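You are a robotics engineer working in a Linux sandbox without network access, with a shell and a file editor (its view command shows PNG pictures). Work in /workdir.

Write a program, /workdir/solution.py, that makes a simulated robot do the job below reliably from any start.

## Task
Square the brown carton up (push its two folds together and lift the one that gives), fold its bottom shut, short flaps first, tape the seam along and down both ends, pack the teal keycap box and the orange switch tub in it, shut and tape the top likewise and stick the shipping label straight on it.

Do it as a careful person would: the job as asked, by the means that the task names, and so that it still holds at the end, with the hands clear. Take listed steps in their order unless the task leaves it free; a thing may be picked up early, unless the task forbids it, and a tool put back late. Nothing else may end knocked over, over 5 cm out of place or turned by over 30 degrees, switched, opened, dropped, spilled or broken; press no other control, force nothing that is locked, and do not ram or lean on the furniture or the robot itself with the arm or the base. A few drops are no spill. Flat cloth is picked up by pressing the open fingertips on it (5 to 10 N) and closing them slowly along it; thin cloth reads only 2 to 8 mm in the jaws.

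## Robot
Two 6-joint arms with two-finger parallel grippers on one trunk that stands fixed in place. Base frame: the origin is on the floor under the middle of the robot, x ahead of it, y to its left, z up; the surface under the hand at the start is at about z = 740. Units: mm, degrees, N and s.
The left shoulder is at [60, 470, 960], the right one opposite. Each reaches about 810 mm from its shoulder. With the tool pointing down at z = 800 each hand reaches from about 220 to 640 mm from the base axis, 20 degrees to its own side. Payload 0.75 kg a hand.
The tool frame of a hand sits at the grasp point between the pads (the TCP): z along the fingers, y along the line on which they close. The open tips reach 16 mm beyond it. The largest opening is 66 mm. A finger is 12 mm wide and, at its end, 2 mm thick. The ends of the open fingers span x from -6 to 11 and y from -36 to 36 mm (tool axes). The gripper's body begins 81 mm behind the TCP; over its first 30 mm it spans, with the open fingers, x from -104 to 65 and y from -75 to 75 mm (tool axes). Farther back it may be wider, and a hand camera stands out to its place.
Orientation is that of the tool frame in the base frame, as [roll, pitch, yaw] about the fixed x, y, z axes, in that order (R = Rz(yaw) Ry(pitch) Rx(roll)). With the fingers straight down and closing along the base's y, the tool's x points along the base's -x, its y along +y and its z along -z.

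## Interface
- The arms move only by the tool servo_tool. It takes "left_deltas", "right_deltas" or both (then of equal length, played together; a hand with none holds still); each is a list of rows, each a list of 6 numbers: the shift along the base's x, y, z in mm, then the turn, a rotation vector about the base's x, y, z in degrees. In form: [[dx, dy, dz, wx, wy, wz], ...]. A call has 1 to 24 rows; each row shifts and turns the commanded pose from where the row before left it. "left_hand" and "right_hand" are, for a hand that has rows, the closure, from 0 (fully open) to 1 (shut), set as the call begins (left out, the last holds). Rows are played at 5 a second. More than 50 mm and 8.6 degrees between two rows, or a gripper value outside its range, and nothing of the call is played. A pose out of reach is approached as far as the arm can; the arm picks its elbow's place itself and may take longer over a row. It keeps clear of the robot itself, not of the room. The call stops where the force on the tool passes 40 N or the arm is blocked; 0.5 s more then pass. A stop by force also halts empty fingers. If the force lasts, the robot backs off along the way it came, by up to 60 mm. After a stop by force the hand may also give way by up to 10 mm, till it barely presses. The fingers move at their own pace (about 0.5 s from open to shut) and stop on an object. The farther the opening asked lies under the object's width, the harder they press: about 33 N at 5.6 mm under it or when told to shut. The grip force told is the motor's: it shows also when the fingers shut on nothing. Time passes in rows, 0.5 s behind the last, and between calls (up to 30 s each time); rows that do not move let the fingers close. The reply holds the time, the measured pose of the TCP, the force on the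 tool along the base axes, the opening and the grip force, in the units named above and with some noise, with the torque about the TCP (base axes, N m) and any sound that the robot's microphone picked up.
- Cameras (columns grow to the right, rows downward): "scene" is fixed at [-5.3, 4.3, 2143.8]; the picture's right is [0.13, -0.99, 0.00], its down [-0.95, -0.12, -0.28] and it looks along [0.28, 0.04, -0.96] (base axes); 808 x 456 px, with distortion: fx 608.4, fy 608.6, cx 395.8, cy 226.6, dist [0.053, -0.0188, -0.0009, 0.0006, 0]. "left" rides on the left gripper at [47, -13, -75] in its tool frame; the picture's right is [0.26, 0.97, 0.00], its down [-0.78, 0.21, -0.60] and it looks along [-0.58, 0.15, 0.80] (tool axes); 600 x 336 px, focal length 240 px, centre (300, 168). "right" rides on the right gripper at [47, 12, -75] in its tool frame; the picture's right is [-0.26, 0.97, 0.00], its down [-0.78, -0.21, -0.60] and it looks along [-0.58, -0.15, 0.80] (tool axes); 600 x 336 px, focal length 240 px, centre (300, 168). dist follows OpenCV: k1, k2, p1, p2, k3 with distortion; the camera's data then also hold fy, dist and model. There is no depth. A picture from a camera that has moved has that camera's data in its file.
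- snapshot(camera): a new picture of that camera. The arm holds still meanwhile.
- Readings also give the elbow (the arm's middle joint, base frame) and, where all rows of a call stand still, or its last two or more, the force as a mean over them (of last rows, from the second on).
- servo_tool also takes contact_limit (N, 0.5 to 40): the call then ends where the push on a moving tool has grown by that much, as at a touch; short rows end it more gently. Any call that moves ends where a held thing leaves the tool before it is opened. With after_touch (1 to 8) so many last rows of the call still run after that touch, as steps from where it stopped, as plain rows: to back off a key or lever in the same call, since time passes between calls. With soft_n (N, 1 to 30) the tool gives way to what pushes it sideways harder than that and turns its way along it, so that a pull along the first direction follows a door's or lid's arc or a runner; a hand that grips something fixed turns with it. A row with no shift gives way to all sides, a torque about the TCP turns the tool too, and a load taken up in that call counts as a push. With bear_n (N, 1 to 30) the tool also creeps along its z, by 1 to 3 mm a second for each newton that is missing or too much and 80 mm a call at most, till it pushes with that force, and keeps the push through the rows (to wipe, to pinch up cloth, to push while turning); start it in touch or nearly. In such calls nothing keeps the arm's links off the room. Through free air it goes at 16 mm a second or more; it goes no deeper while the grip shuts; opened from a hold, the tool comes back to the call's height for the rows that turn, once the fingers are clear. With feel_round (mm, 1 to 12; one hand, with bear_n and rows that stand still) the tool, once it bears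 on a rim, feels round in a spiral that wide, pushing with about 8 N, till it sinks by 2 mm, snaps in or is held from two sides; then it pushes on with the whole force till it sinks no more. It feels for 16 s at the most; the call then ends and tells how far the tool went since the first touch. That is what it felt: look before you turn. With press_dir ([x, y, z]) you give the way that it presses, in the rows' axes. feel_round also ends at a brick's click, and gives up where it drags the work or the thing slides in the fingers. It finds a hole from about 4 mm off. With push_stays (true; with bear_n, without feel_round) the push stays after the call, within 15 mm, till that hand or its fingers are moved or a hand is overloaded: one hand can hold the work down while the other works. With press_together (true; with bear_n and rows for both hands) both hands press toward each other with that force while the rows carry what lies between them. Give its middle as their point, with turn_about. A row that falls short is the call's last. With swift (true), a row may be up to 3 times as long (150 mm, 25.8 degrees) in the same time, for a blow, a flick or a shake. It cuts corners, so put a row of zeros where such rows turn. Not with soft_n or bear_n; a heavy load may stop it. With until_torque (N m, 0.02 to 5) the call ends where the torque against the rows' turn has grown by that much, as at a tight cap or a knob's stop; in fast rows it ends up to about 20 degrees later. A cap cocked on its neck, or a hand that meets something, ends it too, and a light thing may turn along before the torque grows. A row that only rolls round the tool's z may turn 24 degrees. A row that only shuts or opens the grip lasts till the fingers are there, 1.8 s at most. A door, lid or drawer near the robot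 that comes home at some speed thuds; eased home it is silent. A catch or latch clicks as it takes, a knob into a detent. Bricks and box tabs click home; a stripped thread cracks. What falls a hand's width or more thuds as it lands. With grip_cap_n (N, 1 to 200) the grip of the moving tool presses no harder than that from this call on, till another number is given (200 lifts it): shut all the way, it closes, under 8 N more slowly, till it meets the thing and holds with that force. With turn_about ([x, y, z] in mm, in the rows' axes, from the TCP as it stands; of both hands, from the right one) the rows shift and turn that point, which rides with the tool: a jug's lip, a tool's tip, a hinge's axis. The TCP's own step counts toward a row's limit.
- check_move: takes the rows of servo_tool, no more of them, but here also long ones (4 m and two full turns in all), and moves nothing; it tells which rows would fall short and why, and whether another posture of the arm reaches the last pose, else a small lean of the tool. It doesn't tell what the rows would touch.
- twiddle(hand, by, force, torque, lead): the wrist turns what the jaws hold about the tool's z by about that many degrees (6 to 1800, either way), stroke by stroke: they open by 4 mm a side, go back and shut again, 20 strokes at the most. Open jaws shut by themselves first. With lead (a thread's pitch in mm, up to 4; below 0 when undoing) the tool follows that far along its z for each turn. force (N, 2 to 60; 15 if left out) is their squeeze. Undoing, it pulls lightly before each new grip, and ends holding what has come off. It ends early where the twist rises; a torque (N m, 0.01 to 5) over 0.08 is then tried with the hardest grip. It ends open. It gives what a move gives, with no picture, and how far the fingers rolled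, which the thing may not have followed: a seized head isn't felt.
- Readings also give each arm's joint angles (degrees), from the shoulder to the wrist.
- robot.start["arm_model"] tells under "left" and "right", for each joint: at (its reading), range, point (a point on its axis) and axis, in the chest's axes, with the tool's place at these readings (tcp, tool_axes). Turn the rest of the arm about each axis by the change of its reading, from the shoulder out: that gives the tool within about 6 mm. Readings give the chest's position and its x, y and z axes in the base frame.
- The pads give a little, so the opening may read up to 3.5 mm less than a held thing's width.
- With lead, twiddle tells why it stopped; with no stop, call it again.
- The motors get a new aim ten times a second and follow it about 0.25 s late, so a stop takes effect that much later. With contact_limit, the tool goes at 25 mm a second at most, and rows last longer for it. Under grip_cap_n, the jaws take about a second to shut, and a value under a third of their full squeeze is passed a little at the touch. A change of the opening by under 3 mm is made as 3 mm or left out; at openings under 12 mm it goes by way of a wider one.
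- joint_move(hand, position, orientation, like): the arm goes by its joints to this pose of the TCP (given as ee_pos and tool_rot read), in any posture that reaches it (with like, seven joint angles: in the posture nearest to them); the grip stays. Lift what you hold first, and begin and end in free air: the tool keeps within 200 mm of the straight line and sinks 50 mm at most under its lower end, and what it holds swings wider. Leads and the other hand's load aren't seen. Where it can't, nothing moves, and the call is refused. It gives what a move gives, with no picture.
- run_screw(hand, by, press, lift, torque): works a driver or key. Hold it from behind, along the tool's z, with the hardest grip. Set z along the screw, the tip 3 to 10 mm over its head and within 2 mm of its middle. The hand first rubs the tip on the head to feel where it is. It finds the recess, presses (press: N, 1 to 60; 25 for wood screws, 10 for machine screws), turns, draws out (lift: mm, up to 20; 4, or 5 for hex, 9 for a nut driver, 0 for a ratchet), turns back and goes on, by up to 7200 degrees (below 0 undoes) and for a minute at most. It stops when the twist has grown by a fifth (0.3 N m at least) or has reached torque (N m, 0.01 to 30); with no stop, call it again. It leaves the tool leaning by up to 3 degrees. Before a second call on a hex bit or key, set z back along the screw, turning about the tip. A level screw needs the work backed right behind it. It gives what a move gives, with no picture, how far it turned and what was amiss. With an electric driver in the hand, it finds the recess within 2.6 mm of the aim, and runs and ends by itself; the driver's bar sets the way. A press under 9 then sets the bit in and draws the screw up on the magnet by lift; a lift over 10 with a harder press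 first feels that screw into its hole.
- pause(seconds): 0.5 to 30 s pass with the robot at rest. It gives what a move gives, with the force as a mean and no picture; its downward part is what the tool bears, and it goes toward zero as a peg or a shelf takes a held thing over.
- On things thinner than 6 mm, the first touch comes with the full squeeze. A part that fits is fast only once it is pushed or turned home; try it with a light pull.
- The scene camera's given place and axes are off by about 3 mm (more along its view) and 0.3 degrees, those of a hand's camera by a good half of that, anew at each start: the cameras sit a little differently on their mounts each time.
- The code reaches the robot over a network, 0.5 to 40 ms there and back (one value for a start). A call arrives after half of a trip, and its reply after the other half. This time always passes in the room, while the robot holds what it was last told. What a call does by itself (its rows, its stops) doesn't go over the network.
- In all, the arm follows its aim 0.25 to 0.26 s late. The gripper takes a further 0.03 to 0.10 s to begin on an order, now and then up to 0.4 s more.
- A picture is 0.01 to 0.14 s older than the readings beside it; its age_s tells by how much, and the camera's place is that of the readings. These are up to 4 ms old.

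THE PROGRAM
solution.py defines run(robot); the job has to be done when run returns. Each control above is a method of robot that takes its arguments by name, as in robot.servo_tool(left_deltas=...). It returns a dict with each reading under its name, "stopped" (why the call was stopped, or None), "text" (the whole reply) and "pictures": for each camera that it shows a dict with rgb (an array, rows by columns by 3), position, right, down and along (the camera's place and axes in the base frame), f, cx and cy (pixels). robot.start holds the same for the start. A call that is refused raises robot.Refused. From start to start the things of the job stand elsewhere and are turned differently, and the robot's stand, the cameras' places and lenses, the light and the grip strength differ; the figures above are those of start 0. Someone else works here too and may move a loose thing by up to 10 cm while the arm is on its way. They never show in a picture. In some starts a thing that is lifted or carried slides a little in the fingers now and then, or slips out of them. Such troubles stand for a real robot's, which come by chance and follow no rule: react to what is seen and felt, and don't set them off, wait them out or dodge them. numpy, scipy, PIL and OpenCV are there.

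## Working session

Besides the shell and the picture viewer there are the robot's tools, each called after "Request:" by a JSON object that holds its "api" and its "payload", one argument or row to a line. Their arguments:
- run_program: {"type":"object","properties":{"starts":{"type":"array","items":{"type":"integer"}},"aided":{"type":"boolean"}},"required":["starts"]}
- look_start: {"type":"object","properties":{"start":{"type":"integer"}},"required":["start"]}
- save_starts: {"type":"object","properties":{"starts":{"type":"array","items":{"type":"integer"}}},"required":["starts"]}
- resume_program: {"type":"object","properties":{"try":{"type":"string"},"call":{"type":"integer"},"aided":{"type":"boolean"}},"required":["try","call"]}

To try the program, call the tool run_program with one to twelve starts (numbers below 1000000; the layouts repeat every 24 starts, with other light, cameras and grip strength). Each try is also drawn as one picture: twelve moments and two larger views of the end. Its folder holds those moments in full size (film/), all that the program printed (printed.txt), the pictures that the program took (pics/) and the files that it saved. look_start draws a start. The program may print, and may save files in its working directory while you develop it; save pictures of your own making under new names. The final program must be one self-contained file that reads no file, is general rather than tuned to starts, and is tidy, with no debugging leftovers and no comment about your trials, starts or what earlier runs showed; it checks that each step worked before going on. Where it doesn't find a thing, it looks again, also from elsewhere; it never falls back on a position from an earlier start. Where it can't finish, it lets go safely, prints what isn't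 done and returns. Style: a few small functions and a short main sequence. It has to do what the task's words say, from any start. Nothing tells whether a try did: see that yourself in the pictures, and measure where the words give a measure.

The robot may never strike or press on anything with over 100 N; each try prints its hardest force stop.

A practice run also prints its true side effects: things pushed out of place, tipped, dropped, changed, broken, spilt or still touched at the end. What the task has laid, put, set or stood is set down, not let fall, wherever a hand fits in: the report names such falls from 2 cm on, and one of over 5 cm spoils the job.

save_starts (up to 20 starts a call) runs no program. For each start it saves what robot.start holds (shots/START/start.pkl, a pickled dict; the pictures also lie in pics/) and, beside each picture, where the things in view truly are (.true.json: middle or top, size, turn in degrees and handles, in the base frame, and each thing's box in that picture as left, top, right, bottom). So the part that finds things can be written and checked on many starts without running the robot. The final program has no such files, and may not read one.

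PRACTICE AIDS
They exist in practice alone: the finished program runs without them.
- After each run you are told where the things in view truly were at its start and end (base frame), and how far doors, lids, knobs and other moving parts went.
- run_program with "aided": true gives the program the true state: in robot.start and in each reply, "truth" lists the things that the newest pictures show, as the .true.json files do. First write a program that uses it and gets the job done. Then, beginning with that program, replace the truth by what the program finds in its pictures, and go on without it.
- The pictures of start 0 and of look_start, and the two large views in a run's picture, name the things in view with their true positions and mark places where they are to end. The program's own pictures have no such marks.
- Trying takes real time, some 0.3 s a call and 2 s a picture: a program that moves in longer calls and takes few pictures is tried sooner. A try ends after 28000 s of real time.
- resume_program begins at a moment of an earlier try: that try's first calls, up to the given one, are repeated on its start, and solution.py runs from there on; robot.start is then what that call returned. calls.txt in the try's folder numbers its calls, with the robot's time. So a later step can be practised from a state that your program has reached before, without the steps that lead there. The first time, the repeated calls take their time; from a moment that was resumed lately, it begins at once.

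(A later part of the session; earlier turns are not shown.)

```bash
cd /workdir; cat s2/f_job.py
```

```text
# ---------------------------------------------------------------- helpers of the steps

def hand(point, along, closing, tip=TIP):
    return tip_at(vec(*point), aim(along, closing), tip)


def pushing(frame, T, *force):
    """A goal from a pose and a force that are both given in a frame."""
    return frame @ T, frame[:3, :3] @ vec(*force)


def together(goals):
    """Paths for some arms, from a list of their joint goals."""
    return {arm: [goal[arm] for goal in goals] for arm in goals[0]}


def poses_of(goals):
    return {arm: goal[0] for arm, goal in goals.items()}


def withdraw(rig):
    """Let go of whatever the hands pinch or press, and draw them back. What they carry is lifted."""
    for arm in rig.arms:
        back = UP if len(arm.held) else -arm.pose[:3, 2]
        ways = back, unit(UP + back), UP, unit(shoulder(arm.side) + 400 * UP - origin(arm.pose))
        away = [T for T in (shifted(arm.pose, way * 70) for way in ways) if room(arm.joints(T)) > 0]
        if arm.opening > 1.5 and not len(arm.held):
            rig.grip({arm: min(arm.opening + 20, OPEN)})
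        rig.move({arm: (away + [arm.target])[0]}, step=12)


def persist(rig, step, *arguments, tries=4):
    """Do a step; where it goes wrong, draw back, look at the carton and do it anew."""
    for attempt in range(1, tries + 1):
        try:
            if attempt > 1 and rig.carton:
                observe(rig, skew=12)
            return step(rig, *arguments)
        except Failed as trouble:
            trouble_note(step, trouble)  # DEV
            withdraw(rig)
            if attempt == tries:
                raise
            print(f"{trouble}: trying again")


def site_scores(rig, sites, needs, cost, but=()):
    """For some frames, how well the worst need is met there. A need has choices of poses in that frame."""
    score = -cost
    for arm, choices, details in needs:
        hopeful = score > -60
        best = margins(rig, arm, sites[hopeful, None, None] @ choices, but=but, **details).max(1)
        score[hopeful] = np.minimum(score[hopeful], best - cost[hopeful])
    site_note(rig, sites, score, cost, needs, but)  # DEV
    return score


def better_site(rig, scores_at, here, *ranges):
    """The best of all sites in some ranges of x, y and yaw; None if the present place is about as good."""
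    sites = np.r_[[here], level(*combinations(*ranges))]
    scores = scores_at(rig, sites)
    return sites[scores.argmax()] if scores[0] < scores.max() - 5 else None


def remoteness(sites, x, y, yaw, per_degree):
    return norm(vec(origin(sites)[:, 0] - x, origin(sites)[:, 1] - y, per_degree * wrap(yaw_of(sites) - yaw))) / 25


def footprint_gaps(rig, frames, half_length, half_width, but=(), height=15):
    """How far a rectangle keeps from everything but the table's top, at each of some frames."""
    outline = dashed(rectangle(-half_length, half_length, -half_width, half_width, height))[::2, 0]
    return distances(apply(frames, outline), surroundings(rig, but)[1:]).min(-1)


# ---------------------------------------------------------------- carrying the keycap box and the tub

HOVER = 125
WIDTHS = {KEYCAPS: 48, TUB: 51}
GRASPS = {KEYCAPS: [tip_at(vec(x, 0, 15), rot_z(turn) @ rot_y(180 + tilt))
                    for x in (-15, 0, 15) for turn in (0, 180) for tilt in (-20, -10, 0, 10, 20)],
          TUB: [pose((0, 0, 50), rot_z(turn) @ rot_y(180 + tilt)) for turn in range(0, 360, 30) for tilt in (-20, -10, 0, 10)]}
SHAPES = {KEYCAPS: [(x, 0, 16, 26) for x in (-45, -15, 15, 45)], TUB: [(0, 0, 20, 30), (0, 0, 42, 30)]}


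def in_tool(grasp, spheres):
    return np.c_[apply(inverse(grasp), np.array(spheres)[:, :3]), np.array(spheres)[:, 3]]


def approach(rig, arm, name, plan):
    """Hover over a thing until it shows where the plan has it. plan makes a list of poses that begins with the grasp."""
    for _ in range(4):
        expected = rig.places[name]
        poses = plan(expected)
        found = locate(rig, name, views_from(rig, {arm: raised(poses[0], HOVER)}))
        period = {KEYCAPS: 180, TUB: 1e-3}.get(name, 360)
        turn = wrap(yaw_of(found) - yaw_of(expected), period)
        rig.places[name] = found = pose(origin(found), rot_z(yaw_of(expected) + turn))
        if norm(origin(found) - origin(expected)) < 15 and abs(turn) < 10 and norm(origin(arm.pose) - origin(poses[0])) < 140:
            return [found @ inverse(expected) @ poses[0], *poses[1:]]
    raise Failed(f"the {name} does not stay in one place")


def check_grip(arm, name, width):
    if abs(arm.opening - width) > 6:
        arm.hold()
        raise Failed(f"the {name} is not in the fingers")


def carry(rig, arm, name, goals, entry=60 * UP, spare=15):
    """Pick a thing up and set it down at the best of some poses, to which it comes from a given offset."""
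    around, grasps = rig.carton.blocks() if rig.carton else [], np.array(GRASPS[name])
    puts = np.array(goals) @ grasps[:, None]
    scores = margins(rig, arm, np.stack([puts, raised(puts, 45), shifted(puts, entry)], 2), [around] * 3, WIDTHS[name] + spare, [name])

    def plan(place):
        picks = np.stack([raised(place @ grasps, up) for up in (0, HOVER)], 1)
        both = np.minimum(margins(rig, arm, picks, [around], OPEN, [name]), scores.max(1))
        best = pick_best(arm, both)
        return picks[best, 0], puts[best, scores[best].argmax()]

    pick, put = approach(rig, arm, name, plan)
    grasp = inverse(rig.places[name]) @ pick
    rig.move({arm: raised(pick, 45)})
    rig.settle(arm)
    rig.move({arm: pick}, step=10)
    rig.grip({arm: 0})
    check_grip(arm, name, WIDTHS[name])
    arm.hold(in_tool(grasp, SHAPES[name]))
    place = rig.places.pop(name)
    try:
        rig.move({arm: raised(pick, 50)}, step=15)
        travel(rig, {arm: shifted(put, entry)})
        rig.settle(arm)
        rig.follow({arm: [raised(put, 45), raised(put, 22)]}, step=15)
        rig.settle(arm)
        check_grip(arm, name, WIDTHS[name])
        rig.move({arm: put}, step=6)
        place = put @ inverse(grasp)
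    finally:
        arm.hold()
        rig.places[name] = place
    rig.grip({arm: min(WIDTHS[name] + spare, OPEN)})
    rig.follow({arm: [raised(put, 45), shifted(put, entry)]}, step=15)


def free_spots(rig, name, xs, ys, wish, arms):
    """Poses for a thing near a wished place, on the bare table or on the flat carton, within reach of some arms."""
    spots = level(*combinations(xs, ys, range(0, 180, 30)))
    half = vec(*THINGS[name].boxes[0][1][:2])
    things = [block(T, (-75, -65, -9), (100, 65, 9)) for T in rig.places.values()]
    clutter = rig.clutter[(distances(rig.clutter, things) > 0) & (rig.clutter[:, 1] < ys[-1] + 120)][::3]
    bare = (np.abs(apply(inverse(spots), clutter)[..., :2]) - half).max(-1).min(-1)
    on_flat = (np.abs(apply(inverse(rig.places.get(FLAT, np.eye(4))), origin(spots))[:, :2]) < (175, 115) - half[0]).all(1)
    gap = np.where(on_flat, np.minimum(footprint_gaps(rig, spots, *half, [name, FLAT]), 55), footprint_gaps(rig, spots, *half, [name]))
    stretch = sum(np.maximum(norm((origin(spots) - shoulder(arm.side))[:, :2]) - 570, 0) for arm in arms)
    best = (np.minimum(np.minimum(bare, 25), gap - 45) - norm(origin(spots)[:, :2] - wish) / 8 - stretch).argmax()
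    return [spots[best] @ pose((0, 0, 9 * on_flat[best]), rot_z(turn)) for turn in range(0, 360, 180 if name == KEYCAPS else 45)]


def set_aside(rig, name):
    """Move a thing to the right of where the carton is handled, by way of the left hand if need be."""
    picks = np.stack([raised(rig.places[name] @ np.array(GRASPS[name]), up) for up in (0, HOVER)], 1)
    if margins(rig, rig.right, picks, (), OPEN, [name]).max() < 3:
        spots = free_spots(rig, name, np.arange(rig.edge + 40, 520, 20), range(-140, 100, 20), (380, -20), rig.arms)
        carry(rig, rig.left, name, spots)
        park(rig, rig.left)
    wish = (rig.edge + 130, -330) if name == KEYCAPS else (rig.edge + 260, -330)
    carry(rig, rig.right, name, free_spots(rig, name, np.arange(rig.edge + 40, 620, 20), range(-440, -230, 20), wish, [rig.right]))


# ---------------------------------------------------------------- squaring the carton up

PAD = vec(2.5, -33, 16)  # the end of one finger of the open hand
FRONT_WALL = pose((-75, 0, 0))  # the middle of the wall that stays on the table, in the flat carton's frame
CLAMP_SPINS = vec(0, 180, -30, 30, 150, 210)


def fold_poses(gap, heights=(3, 6), angle=0):
    """The left hand as a stop at one fold and a right finger at the other, which is lifted by an angle."""
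    late, tilt, radius = max(0, angle - 30) / 60, 25 + angle / 4, gap + np.interp(angle, (9, 16, 45, 90), (149, 147, 145, 146))
    return (hand((-107 - gap, 0, heights[0]), (sin(tilt), 0, -cos(tilt)), (-1, 0, 0)),
            hand((105 + radius * cos(angle), 0, radius * sin(angle) + heights[1] * (1 - late)),
                 (-sin(20 - 13 * late), .55 * late, -cos(20 - 13 * late)), (-1, 0, 0), PAD))


def wedge_pose(angle):
    """The left hand as it bends a short bottom flap into the lying carton."""
    way = 5 + angle / 4.5
    return hand((-105 + 52 * sin(angle) - 7 * cos(angle), -45 - 52 * cos(angle) - 7 * sin(angle), 45),
                (cos(way) * sin(60), sin(way) * sin(60), -cos(60)), (-1, 0, 0))


def clamp_pose(side, gap, spin, lying=False):
    """An open hand against a short wall, in a frame in the middle of the carton, which leans to the right as it lies."""
    tilt = 10 * (lying and side > 0)
    return hand((-side * (105 + gap), 0, 0), (side * cos(tilt), 0, -sin(tilt)), rot_x(spin) @ UP)


def standing_way(wall):
    """Frames of the carton's middle from lying to standing."""
    lying = wall @ pose((15, -10, 92))
    standing = shifted(lying, (10, 0, 39)) @ pose(axes=rot_x(-90))
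    return [lying, *(raised(lying, 105) @ pose(axes=rot_x(-15 * k)) for k in range(7)), raised(standing, 15), raised(standing, -2)]


def clamp_choices(side, way):
    stations = (1, 45), (0, 45), (0, 0), (3, 0), (5, 0), (-1, 0), (-1, 40), (-3, 50)
    return np.array([[way[i] @ clamp_pose(side, gap, spin, i == 0) for i, gap in stations] for spin in CLAMP_SPINS])


def squaring_scores(rig, sites):
    needs = [(rig.left, FRONT_WALL @ np.array([[fold_poses(16, (12, 0))[0], wedge_pose(0), wedge_pose(90)]]), {}),
             (rig.right, FRONT_WALL @ np.array([[fold_poses(16, (0, 12))[1], fold_poses(0, angle=90)[1]]]), {"opening": OPEN})]
    needs += [(arm, clamp_choices(arm.side, standing_way(FRONT_WALL)), {"opening": OPEN}) for arm in rig.arms]
    cramped = np.maximum(12 - np.minimum(footprint_gaps(rig, sites, 181, 120, [FLAT]), origin(sites)[:, 0] - rig.edge - 90), 0)
    return site_scores(rig, sites, needs, cramped + remoteness(sites, 380, 110, -100, 7), [FLAT])


PRESS_POINTS = vec(*combinations((-160, -80, 15, 90, 160), (-95, 0, 95)), 9)  # on the flat carton


def press_pose(arm, points):
    """The shut hand on level things, leaning a little so that it reaches both near and far."""
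    x, y, _ = np.moveaxis(points - shoulder(arm.side), -1, 0)
    lean = np.interp(np.hypot(x, y), (250, 600), (8, -12))
    return tip_at(points, rot_z(bearing(x, y)) @ rot_y(lean) @ rot_z(-bearing(x, y)) @ rot_y(180))


def press_pairs(rig, frames, spare=0):
    """For poses of the flat carton: with which pairs of points under the left and right hands it can be turned."""
    points = np.float32(apply(frames, PRESS_POINTS))
    left, right = ((np.abs(norm((points - shoulder(arm.side))[..., :2]) - 440) < 195 - spare) & (points[..., 0] > rig.edge + 8 + spare)
                   for arm in rig.arms)
    return (left[..., :, None] & right[..., None, :] & (points[..., :, None, 1] - points[..., None, :, 1] > 120 + spare)
            & (norm(PRESS_POINTS[:, None] - PRESS_POINTS) > 230))


def sliding_way(rig, start, goal):
    """Poses through which the flat carton can slide to a goal without touching anything."""
    start, goal = (np.r_[origin(T)[:2], yaw_of(T)] for T in (start, goal))
    start[2] = goal[2] + wrap(start[2] - goal[2])
    states = vec(*np.meshgrid(goal[0] + 15 * np.arange(-6, 20), goal[1] + 15 * np.arange(-14, 26),
                              np.linspace(goal[2], start[2], int(abs(start[2] - goal[2]) / 9) + 2), indexing="ij"))
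    frames, moves = level(*np.moveaxis(states, -1, 0)), list(itertools.product((-1, 0, 1), repeat=3))
    clear = np.minimum(footprint_gaps(rig, frames, 181, 120, [FLAT]), states[..., 0] - rig.edge - 50)
    pairs = np.packbits(press_pairs(rig, frames, 12).reshape(*clear.shape, -1), -1)
    tolls = [(1 + np.maximum(20 - clear, 0) ** 2 / 30) * (norm(move) or 1e6)
             + 500 * abs(move[2]) * ~(pairs & np.roll(pairs, np.negative(move), (0, 1, 2))).any(-1) for move in moves]
    rest = np.full(clear.shape, 1e9)
    rest[6, 14, 0] = 0
    for _ in range(70):
        around = np.lib.stride_tricks.sliding_window_view(np.pad(rest, 1, constant_values=1e9), clear.shape)
        ahead = around.reshape(-1, *clear.shape) + tolls
        rest = np.minimum(rest, ahead.min(0))
    cells = [np.unravel_index(norm((states - start) * (1, 1, 100)).argmin(), clear.shape)]
    while rest[cells[-1]] and len(cells) < 70:
        cells.append(tuple(np.add(cells[-1], moves[ahead[(slice(None), *cells[-1])].argmin()])))
    log('slide clearance', min(clear[cell] for cell in cells).round(), len(cells), round(rest[cells[0]]), *[np.int32(states[cell]) for cell in cells[::5]])  # DEV
    return level(*np.array([start] + [states[cell] for cell in cells[1:] or cells]).T)


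def slide_flat(rig, way):
    """Slide the flat carton along the first stretch of a way: with two fingertips, or straight with one."""
    lengths = np.cumprod(press_pairs(rig, way), 0).sum(0)
    apart = norm(PRESS_POINTS[:, None] - PRESS_POINTS)
    pair = np.unravel_index((lengths * (apart + 200)).argmax(), lengths.shape)
    straight = np.sum(np.abs(yaw_of(way) - yaw_of(way[0])) < 0.01)
    if max(lengths[pair], straight) < 2:
        raise Failed("the flat carton cannot be turned where it lies")
    if lengths[pair] >= straight:
        points = {arm: apply(way[:lengths[pair]], PRESS_POINTS[i]) for arm, i in zip(rig.arms, pair)}
    else:
        points = {rig.left: apply(way[:straight], (15, 0, 9))}
    paths = {arm: press_pose(arm, along) for arm, along in points.items()}
    travel(rig, {arm: raised(path[0], 60) for arm, path in paths.items()}, 0)
    rig.move({arm: raised(path[0], 14) for arm, path in paths.items()}, step=15)
    rig.move({arm: (path[0], -8 * UP) for arm, path in paths.items()}, step=7)
    rig.follow({arm: [(b, 3 * unit(origin(b) - origin(a) + 1e-6) - 8 * UP) for a, b in zip(path, path[1:])]
                for arm, path in paths.items()}, step=14, batch=12)
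    rig.follow({arm: [(path[-1], -8 * UP), raised(path[-1], 15), raised(path[-1], 70)] for arm, path in paths.items()})
    rig.places[FLAT] = way[len(paths[rig.left]) - 1]


def place_flat(rig):
    """Bring the flat carton to where both hands can square it up."""
    for _ in range(8):
        park(rig, rig.right)
        place = locate(rig, FLAT, views_from(rig, {rig.left: vantage(rig, rig.left, origin(rig.places[FLAT]), 400, (10, 25))}))
        site = better_site(rig, squaring_scores, place, np.arange(rig.edge + 105, 470, 15), range(40, 260, 15), (-92, -100, -108, -116))
        if site is None:
            return place
        slide_flat(rig, sliding_way(rig, place, site))
    raise Failed("the flat carton does not slide to a free place")


def push_folds(rig):
    """Push the two folds together and lift the one that gives until the walls stand. Returns the lower wall's frame."""
    wall = place_flat(rig) @ FRONT_WALL

    def both(gap, heights, push=0, angle=0, down=0):
        return {arm: pushing(wall, T, arm.side * push, 0, -down) for arm, T in zip(rig.arms, fold_poses(gap, heights, angle))}

    def tips():
        return np.array([apply(rig.left.pose, TIP), apply(rig.right.pose, PAD)])

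    def span():
        return norm(np.subtract(*tips()))

    travel(rig, poses_of(both(16, (70, 70))), {rig.left: 0, rig.right: OPEN})
    rig.move(both(16, (10, 10)))
    rig.move(both(16, (-6, -6), down=3), step=5)
    wanted = tips()[:, 2] + (3.5, 6)
    heights = wanted - TABLE
    for _ in range(8):
        rig.move(both(14, heights + 10))
        for goals in (both(6, heights), both(0, heights, 3), both(0, heights, 21)):
            rig.move(goals, step=4)
            miss = wanted - tips()[:, 2]
            log('fold miss', miss, 'span', round(span(), 1))  # DEV
            if span() < 345:
                rig.move(both(14, heights + 2), step=8)
                raise Failed("the fingers slid over the folds")
            if np.abs(miss).max() > 2.2:
                heights = heights + miss
                break
        else:
            before = span()
            rig.move(both(0, heights, 21, 9), step=5, batch=1)
            rig.follow(together([both(0, heights, 17, 16), both(0, heights, 10, 28)]), step=10, batch=1)
            log('gain', round(before - span(), 1))  # DEV
            if 5 < before - span() < 25:
                rig.follow(together([both(0, heights, push, angle) for push, angle in ((5, 45), (3, 60), (2, 75), (2, 90))]), step=8)
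                return wall
            rig.move(both(0, heights, 5), step=10)
        rig.move(both(14, heights + 2), step=6)
    raise Failed("no fold of the flat carton gives")


def wedge_open(rig, wall):
    """While the right finger holds the walls up, bend a short flap in so that they stay so."""
    left, right = rig.arms
    rig.move({right: pushing(wall, fold_poses(-6, (0, 0), 90)[1], -2, 0, -12)})
    rig.move({left: wall @ shifted(fold_poses(0, angle=90)[0], (-35, 0, 67))})
    rig.move({left: wall @ shifted(wedge_pose(0), (-30, 0, 40))}, by_joints=True)
    rig.move({left: wall @ shifted(wedge_pose(0), (-12, 0, 0))})
    rig.follow({left: [pushing(wall, wedge_pose(angle), *vec(cos(angle), sin(angle), 0) * min(3, angle / 10))
                       for angle in range(0, 91, 15)]}, step=10, batch=6)
    rig.follow({left: [wall @ T for T in (*map(wedge_pose, (60, 30, 10)), shifted(wedge_pose(0), (-30, 0, 40)))]}, step=15)
    rig.move({right: shifted(right.pose, wall[:3, :3] @ (10, 0, 20))}, step=8)
    rig.move({right: shifted(right.pose, wall[:3, :3] @ (40, 0, 50))})


def stand_up(rig, wall):
    """Take the lying carton between both hands and stand it bottom up."""
    lying, *_, standing = way = standing_way(wall)
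    spins = {arm: CLAMP_SPINS[best_of(rig, arm, clamp_choices(arm.side, way), (), OPEN, cost=6 * np.abs(sin(CLAMP_SPINS)))]
             for arm in rig.arms}

    def both(frame, gap, push=0):
        return {arm: pushing(frame, clamp_pose(arm.side, gap, spins[arm], frame is lying), arm.side * push, 0, 0) for arm in rig.arms}

    rig.carton = Carton(wall, 150, flaps=(90,) * 4)
    travel(rig, poses_of(both(way[1], 45)), OPEN)
    rig.move(both(lying, 45))
    rig.follow(together([both(lying, 0), both(lying, 0, 8)]), step=8)
    rig.follow(together([both(frame, 0, 8) for frame in way[1:-1]]), step=15, turn=6)
    rig.follow(together([both(standing, 0, 8), both(raised(standing, 2), 6)]), step=5)
    rig.follow(together([both(raised(standing, 5), 40), both(way[-3], 50)]), step=15)
    rig.carton = Carton(standing @ pose((0, 0, -17), rot_x(90) @ rot_z(180)), UPSIDE_DOWN, 0, (25, 0, 0, 0))


def square_up(rig):
    wall = push_folds(rig)
    del rig.places[FLAT]
    wedge_open(rig, wall)
    stand_up(rig, wall)
    observe(rig, skew=35)


# ---------------------------------------------------------------- folding the flaps

def sprung(angle):
    """The angle to which a flap springs back from an angle that it was creased to."""
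    return np.sign(angle) * np.clip(0.6 * abs(angle) - 7, 0, 70)


class Pusher:
    """A plan for a fingertip that pushes a flap to an angle. Its methods return lists of goals for the hand."""

    def __init__(self, rig, arm, flap, end, extra=()):
        known, short = rig.carton, flap in (FAR, NEAR)
        self.outward = outward = end < known.flaps[flap] and end < 0
        self.arm, self.flap, self.begin, self.end = arm, flap, min(known.flaps[flap], 50), end
        self.squaring = np.clip(known.skew / 8, -1, 1) * short
        self.carton = carton = Carton(known.frame, known.top, 0 if short else known.skew, known.flaps)
        self.across = arm is rig.left and flap == RIGHT
        other_half = block(carton.flap(flap, 0), (-400, -300, 0), (-107, 90, 400) if short else (-68 if outward else -77, 300, 400))
        near = [*extra, *carton.blocks((1, 3, 5, 7) if short else (0, 2, 4, 6) if outward else range(6 if self.across else 4))]
        near += [] if self.across else [other_half]
        keys = np.linspace(self.begin, end, 4)
        own = [[] if short or outward else [block(carton.flap(flap, angle), (-2, -107, 0), (2, 107, FLAP))] for angle in keys]
        stations = [(angle,) for angle in keys] + [(self.begin, 20, 50), (sprung(end), 20, 50)]
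        self.axes = best_axes(rig, arm, lambda axes: [self.spot(axes, *station) for station in stations],
                              [near + more for more in own] + [list(extra)], (10, 20, 28) if short or outward else range(10, 71, 10))

    def spot(self, axes, angle, off=0, up=0):
        if self.outward:
            at = (-4 - off, 0, 56)
        elif self.flap in (FAR, NEAR):
            at = (4 + off + max(0, 45 - angle) / 4, 15 * self.squaring, 48 + max(0, 60 - angle) / 6)
        else:
            at = (4 + off + max(0, -angle) / 8, 35 * self.across, 55 + max(0, -angle) / 8)
            axes = rot(self.carton.flap(self.flap, 0)[:3, 1] * (9 - angle / 5)) @ axes
        return tip_at(apply(self.carton.flap(self.flap, angle), at) + up * UP, axes)

    def reach(self):
        return [self.spot(self.axes, self.begin, 20, 50), self.spot(self.axes, self.begin, 18), self.spot(self.axes, self.begin, 2)]

    def bend(self, push):
        way = vec(1 if self.outward else -1, -self.squaring, 0) * push
        return [(self.spot(self.axes, angle), self.carton.flap(self.flap, angle)[:3, :3] @ way * min(1, i / 3))
                for i, angle in enumerate(np.linspace(self.begin, self.end, 10))][1:]

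    def release(self):
        angles = np.linspace(self.end, sprung(self.end), 4)[1:]
        return [self.spot(self.axes, angle, 6 if self.end > 100 else 20) for angle in angles] + [self.spot(self.axes, angles[-1], 20, 50)]


def push_flaps(rig, flaps, end, push, in_turn=False):
    """Push flaps to an angle, each with its hand, and let them spring back. In turn, the first is held there meanwhile."""
    pushers = [Pusher(rig, arm, flap, end) for arm, flap in flaps.items()]
    travel(rig, {pusher.arm: pusher.reach()[0] for pusher in pushers}, 0)
    for group in [[pusher] for pusher in pushers] if in_turn else [pushers]:
        rig.move({pusher.arm: pusher.reach()[1] for pusher in group})
        rig.follow({pusher.arm: pusher.reach()[2:] + pusher.bend(push) for pusher in group}, step=10, batch=6)
    rig.wait()
    rig.follow({pusher.arm: pusher.release() for pusher in pushers}, step=14)
    rig.carton.flaps[list(flaps.values())] = sprung(end)


def pinch_pose(carton, angle, spin, back=0, inward=0):
    """The right hand round the near end of the right long flap."""
    return carton.flap(RIGHT, angle) @ hand((-inward, -56 - back * sin(50), 10 + back * cos(50)), (0, sin(50), -cos(50)), (spin, 0, 0))


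def start_long_flaps(rig):
    """The short flaps stand up enough to block the long ones: hold them down, lead one long flap over them and crease it."""
    (left, right), carton = rig.arms, rig.carton
    spin, first = max((1, -1), key=lambda spin: -pinch_pose(carton, 0, spin)[2, 0]), np.clip(carton.flaps[RIGHT], -15, 20)
    pinching = hand_blocks(pinch_pose(carton, 42, spin))

    def on_short(axes, angle, off=4, up=0):
        return tip_at(apply(carton.flap(FAR, angle), (off, 8, 50)) + (up - 2) * UP, axes)

    leaned = Carton(carton.frame, carton.top, carton.skew, (90, carton.flaps[LEFT], 90, 42))
    axes = best_axes(rig, left, lambda axes: [on_short(axes, 95), on_short(axes, 60, 15, 50)],
                     [leaned.blocks((1, 5, 7)) + pinching], (10, 20, 28))
    above = pinch_pose(carton, first, spin, inward=5)
    travel(rig, {left: on_short(axes, 60, 15, 50), right: raised(above, 90)}, {left: 0, right: 56})
    rig.settle(right)
    rig.follow({left: [on_short(axes, 60, 15), on_short(axes, 80), (on_short(axes, 97), -1.5 * UP)],
                right: [raised(above, 40), raised(above, 15), pinch_pose(carton, first, spin)]}, step=10)
    rig.move({right: pinch_pose(carton, 22, spin)})
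    rig.grip({right: 0})
    if right.opening < 1.5:
        raise Failed("the long flap is not between the fingers")
    rig.follow({right: [pinch_pose(carton, angle, spin) for angle in (30, 37, 44)]}, step=10, turn=4, batch=3)
    rig.move({left: on_short(axes, 90, up=100)})
    carton.flaps[RIGHT] = 44
    pusher = Pusher(rig, left, RIGHT, 95, pinching)
    travel(rig, {left: pusher.reach()[0]})
    rig.follow({left: pusher.reach()[1:]}, step=12)
    rig.grip({right: 16})
    rig.move({right: pinch_pose(carton, 42, spin, back=110)}, step=12)
    rig.follow({left: pusher.bend(9)}, step=10, batch=6)
    rig.follow({left: pusher.release()}, step=14)
    carton.flaps[RIGHT] = sprung(95)


def tuck_short_flaps(rig):
    for _ in range(3):
        if rig.carton.flaps[[FAR, NEAR]].min() > 68 and abs(rig.carton.skew) < 7:
            return
        push_flaps(rig, {rig.left: FAR, rig.right: NEAR}, 145, 4)
        observe(rig, skew=abs(rig.carton.skew) + 8)
    raise Failed("the short flaps do not stay folded")


def fold_long_flaps(rig):
    """Crease both long flaps so that they lean far over the short ones."""
    for _ in range(6):
        angles = rig.carton.flaps[[LEFT, RIGHT]]
        if angles.min() > 35:
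            return
        sides = dict([(rig.left, LEFT), (rig.right, RIGHT)][::1 if angles[0] > angles[1] else -1])
        if angles.min() < -18:
            push_flaps(rig, sides, 6, 4)
        elif angles.max() < 30:
            start_long_flaps(rig)
        else:
            push_flaps(rig, sides, 95, 10, in_turn=True)
        observe(rig)
    raise Failed("the long flaps do not fold over the short ones")


def swivel(rig):
    """Draw the open carton by a long flap to where it can be taped."""
    arm = rig.left
    for _ in range(5):
        carton = rig.carton
        site = better_site(rig, taping_scores, raised(carton.frame, -carton.top),
                           np.arange(max(rig.edge + 100, 320), 440, 12), range(-40, 150, 15), range(15, 46, 4))
        if site is None:
            return
        off = difference(carton.frame, raised(site, carton.top))
        way = stepped(carton.frame, off * np.linspace(0, 1, 5)[:, None]) @ inverse(carton.frame)
        which = RIGHT if carton.flaps[LEFT] > 25 else LEFT
        flap = carton.flap(which, carton.flaps[which])
        pinches = [flap @ pose((0, 0, FLAP - 35), rot_x(tilt) @ aim(-UP, (spin, 0, 0))) for spin in (1, -1) for tilt in (-20, 0, 20)]
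        choices = [[pinch @ pose((0, 0, -70)), *(way @ pinch), way[-1] @ pinch @ pose((0, 0, -70))] for pinch in pinches]
        above, *path, away = best_poses(rig, arm, choices, (), 40)
        travel(rig, {arm: above}, 40)
        rig.move({arm: path[0]}, step=15)
        rig.grip({arm: 0})
        rig.follow({arm: path[1:]}, step=12)
        rig.grip({arm: 30})
        rig.move({arm: away})
        rig.carton = Carton(site, carton.top, carton.skew, carton.flaps)
        observe(rig, skew=abs(carton.skew) + 5)
    raise Failed("the carton does not go where it is to be taped")
```

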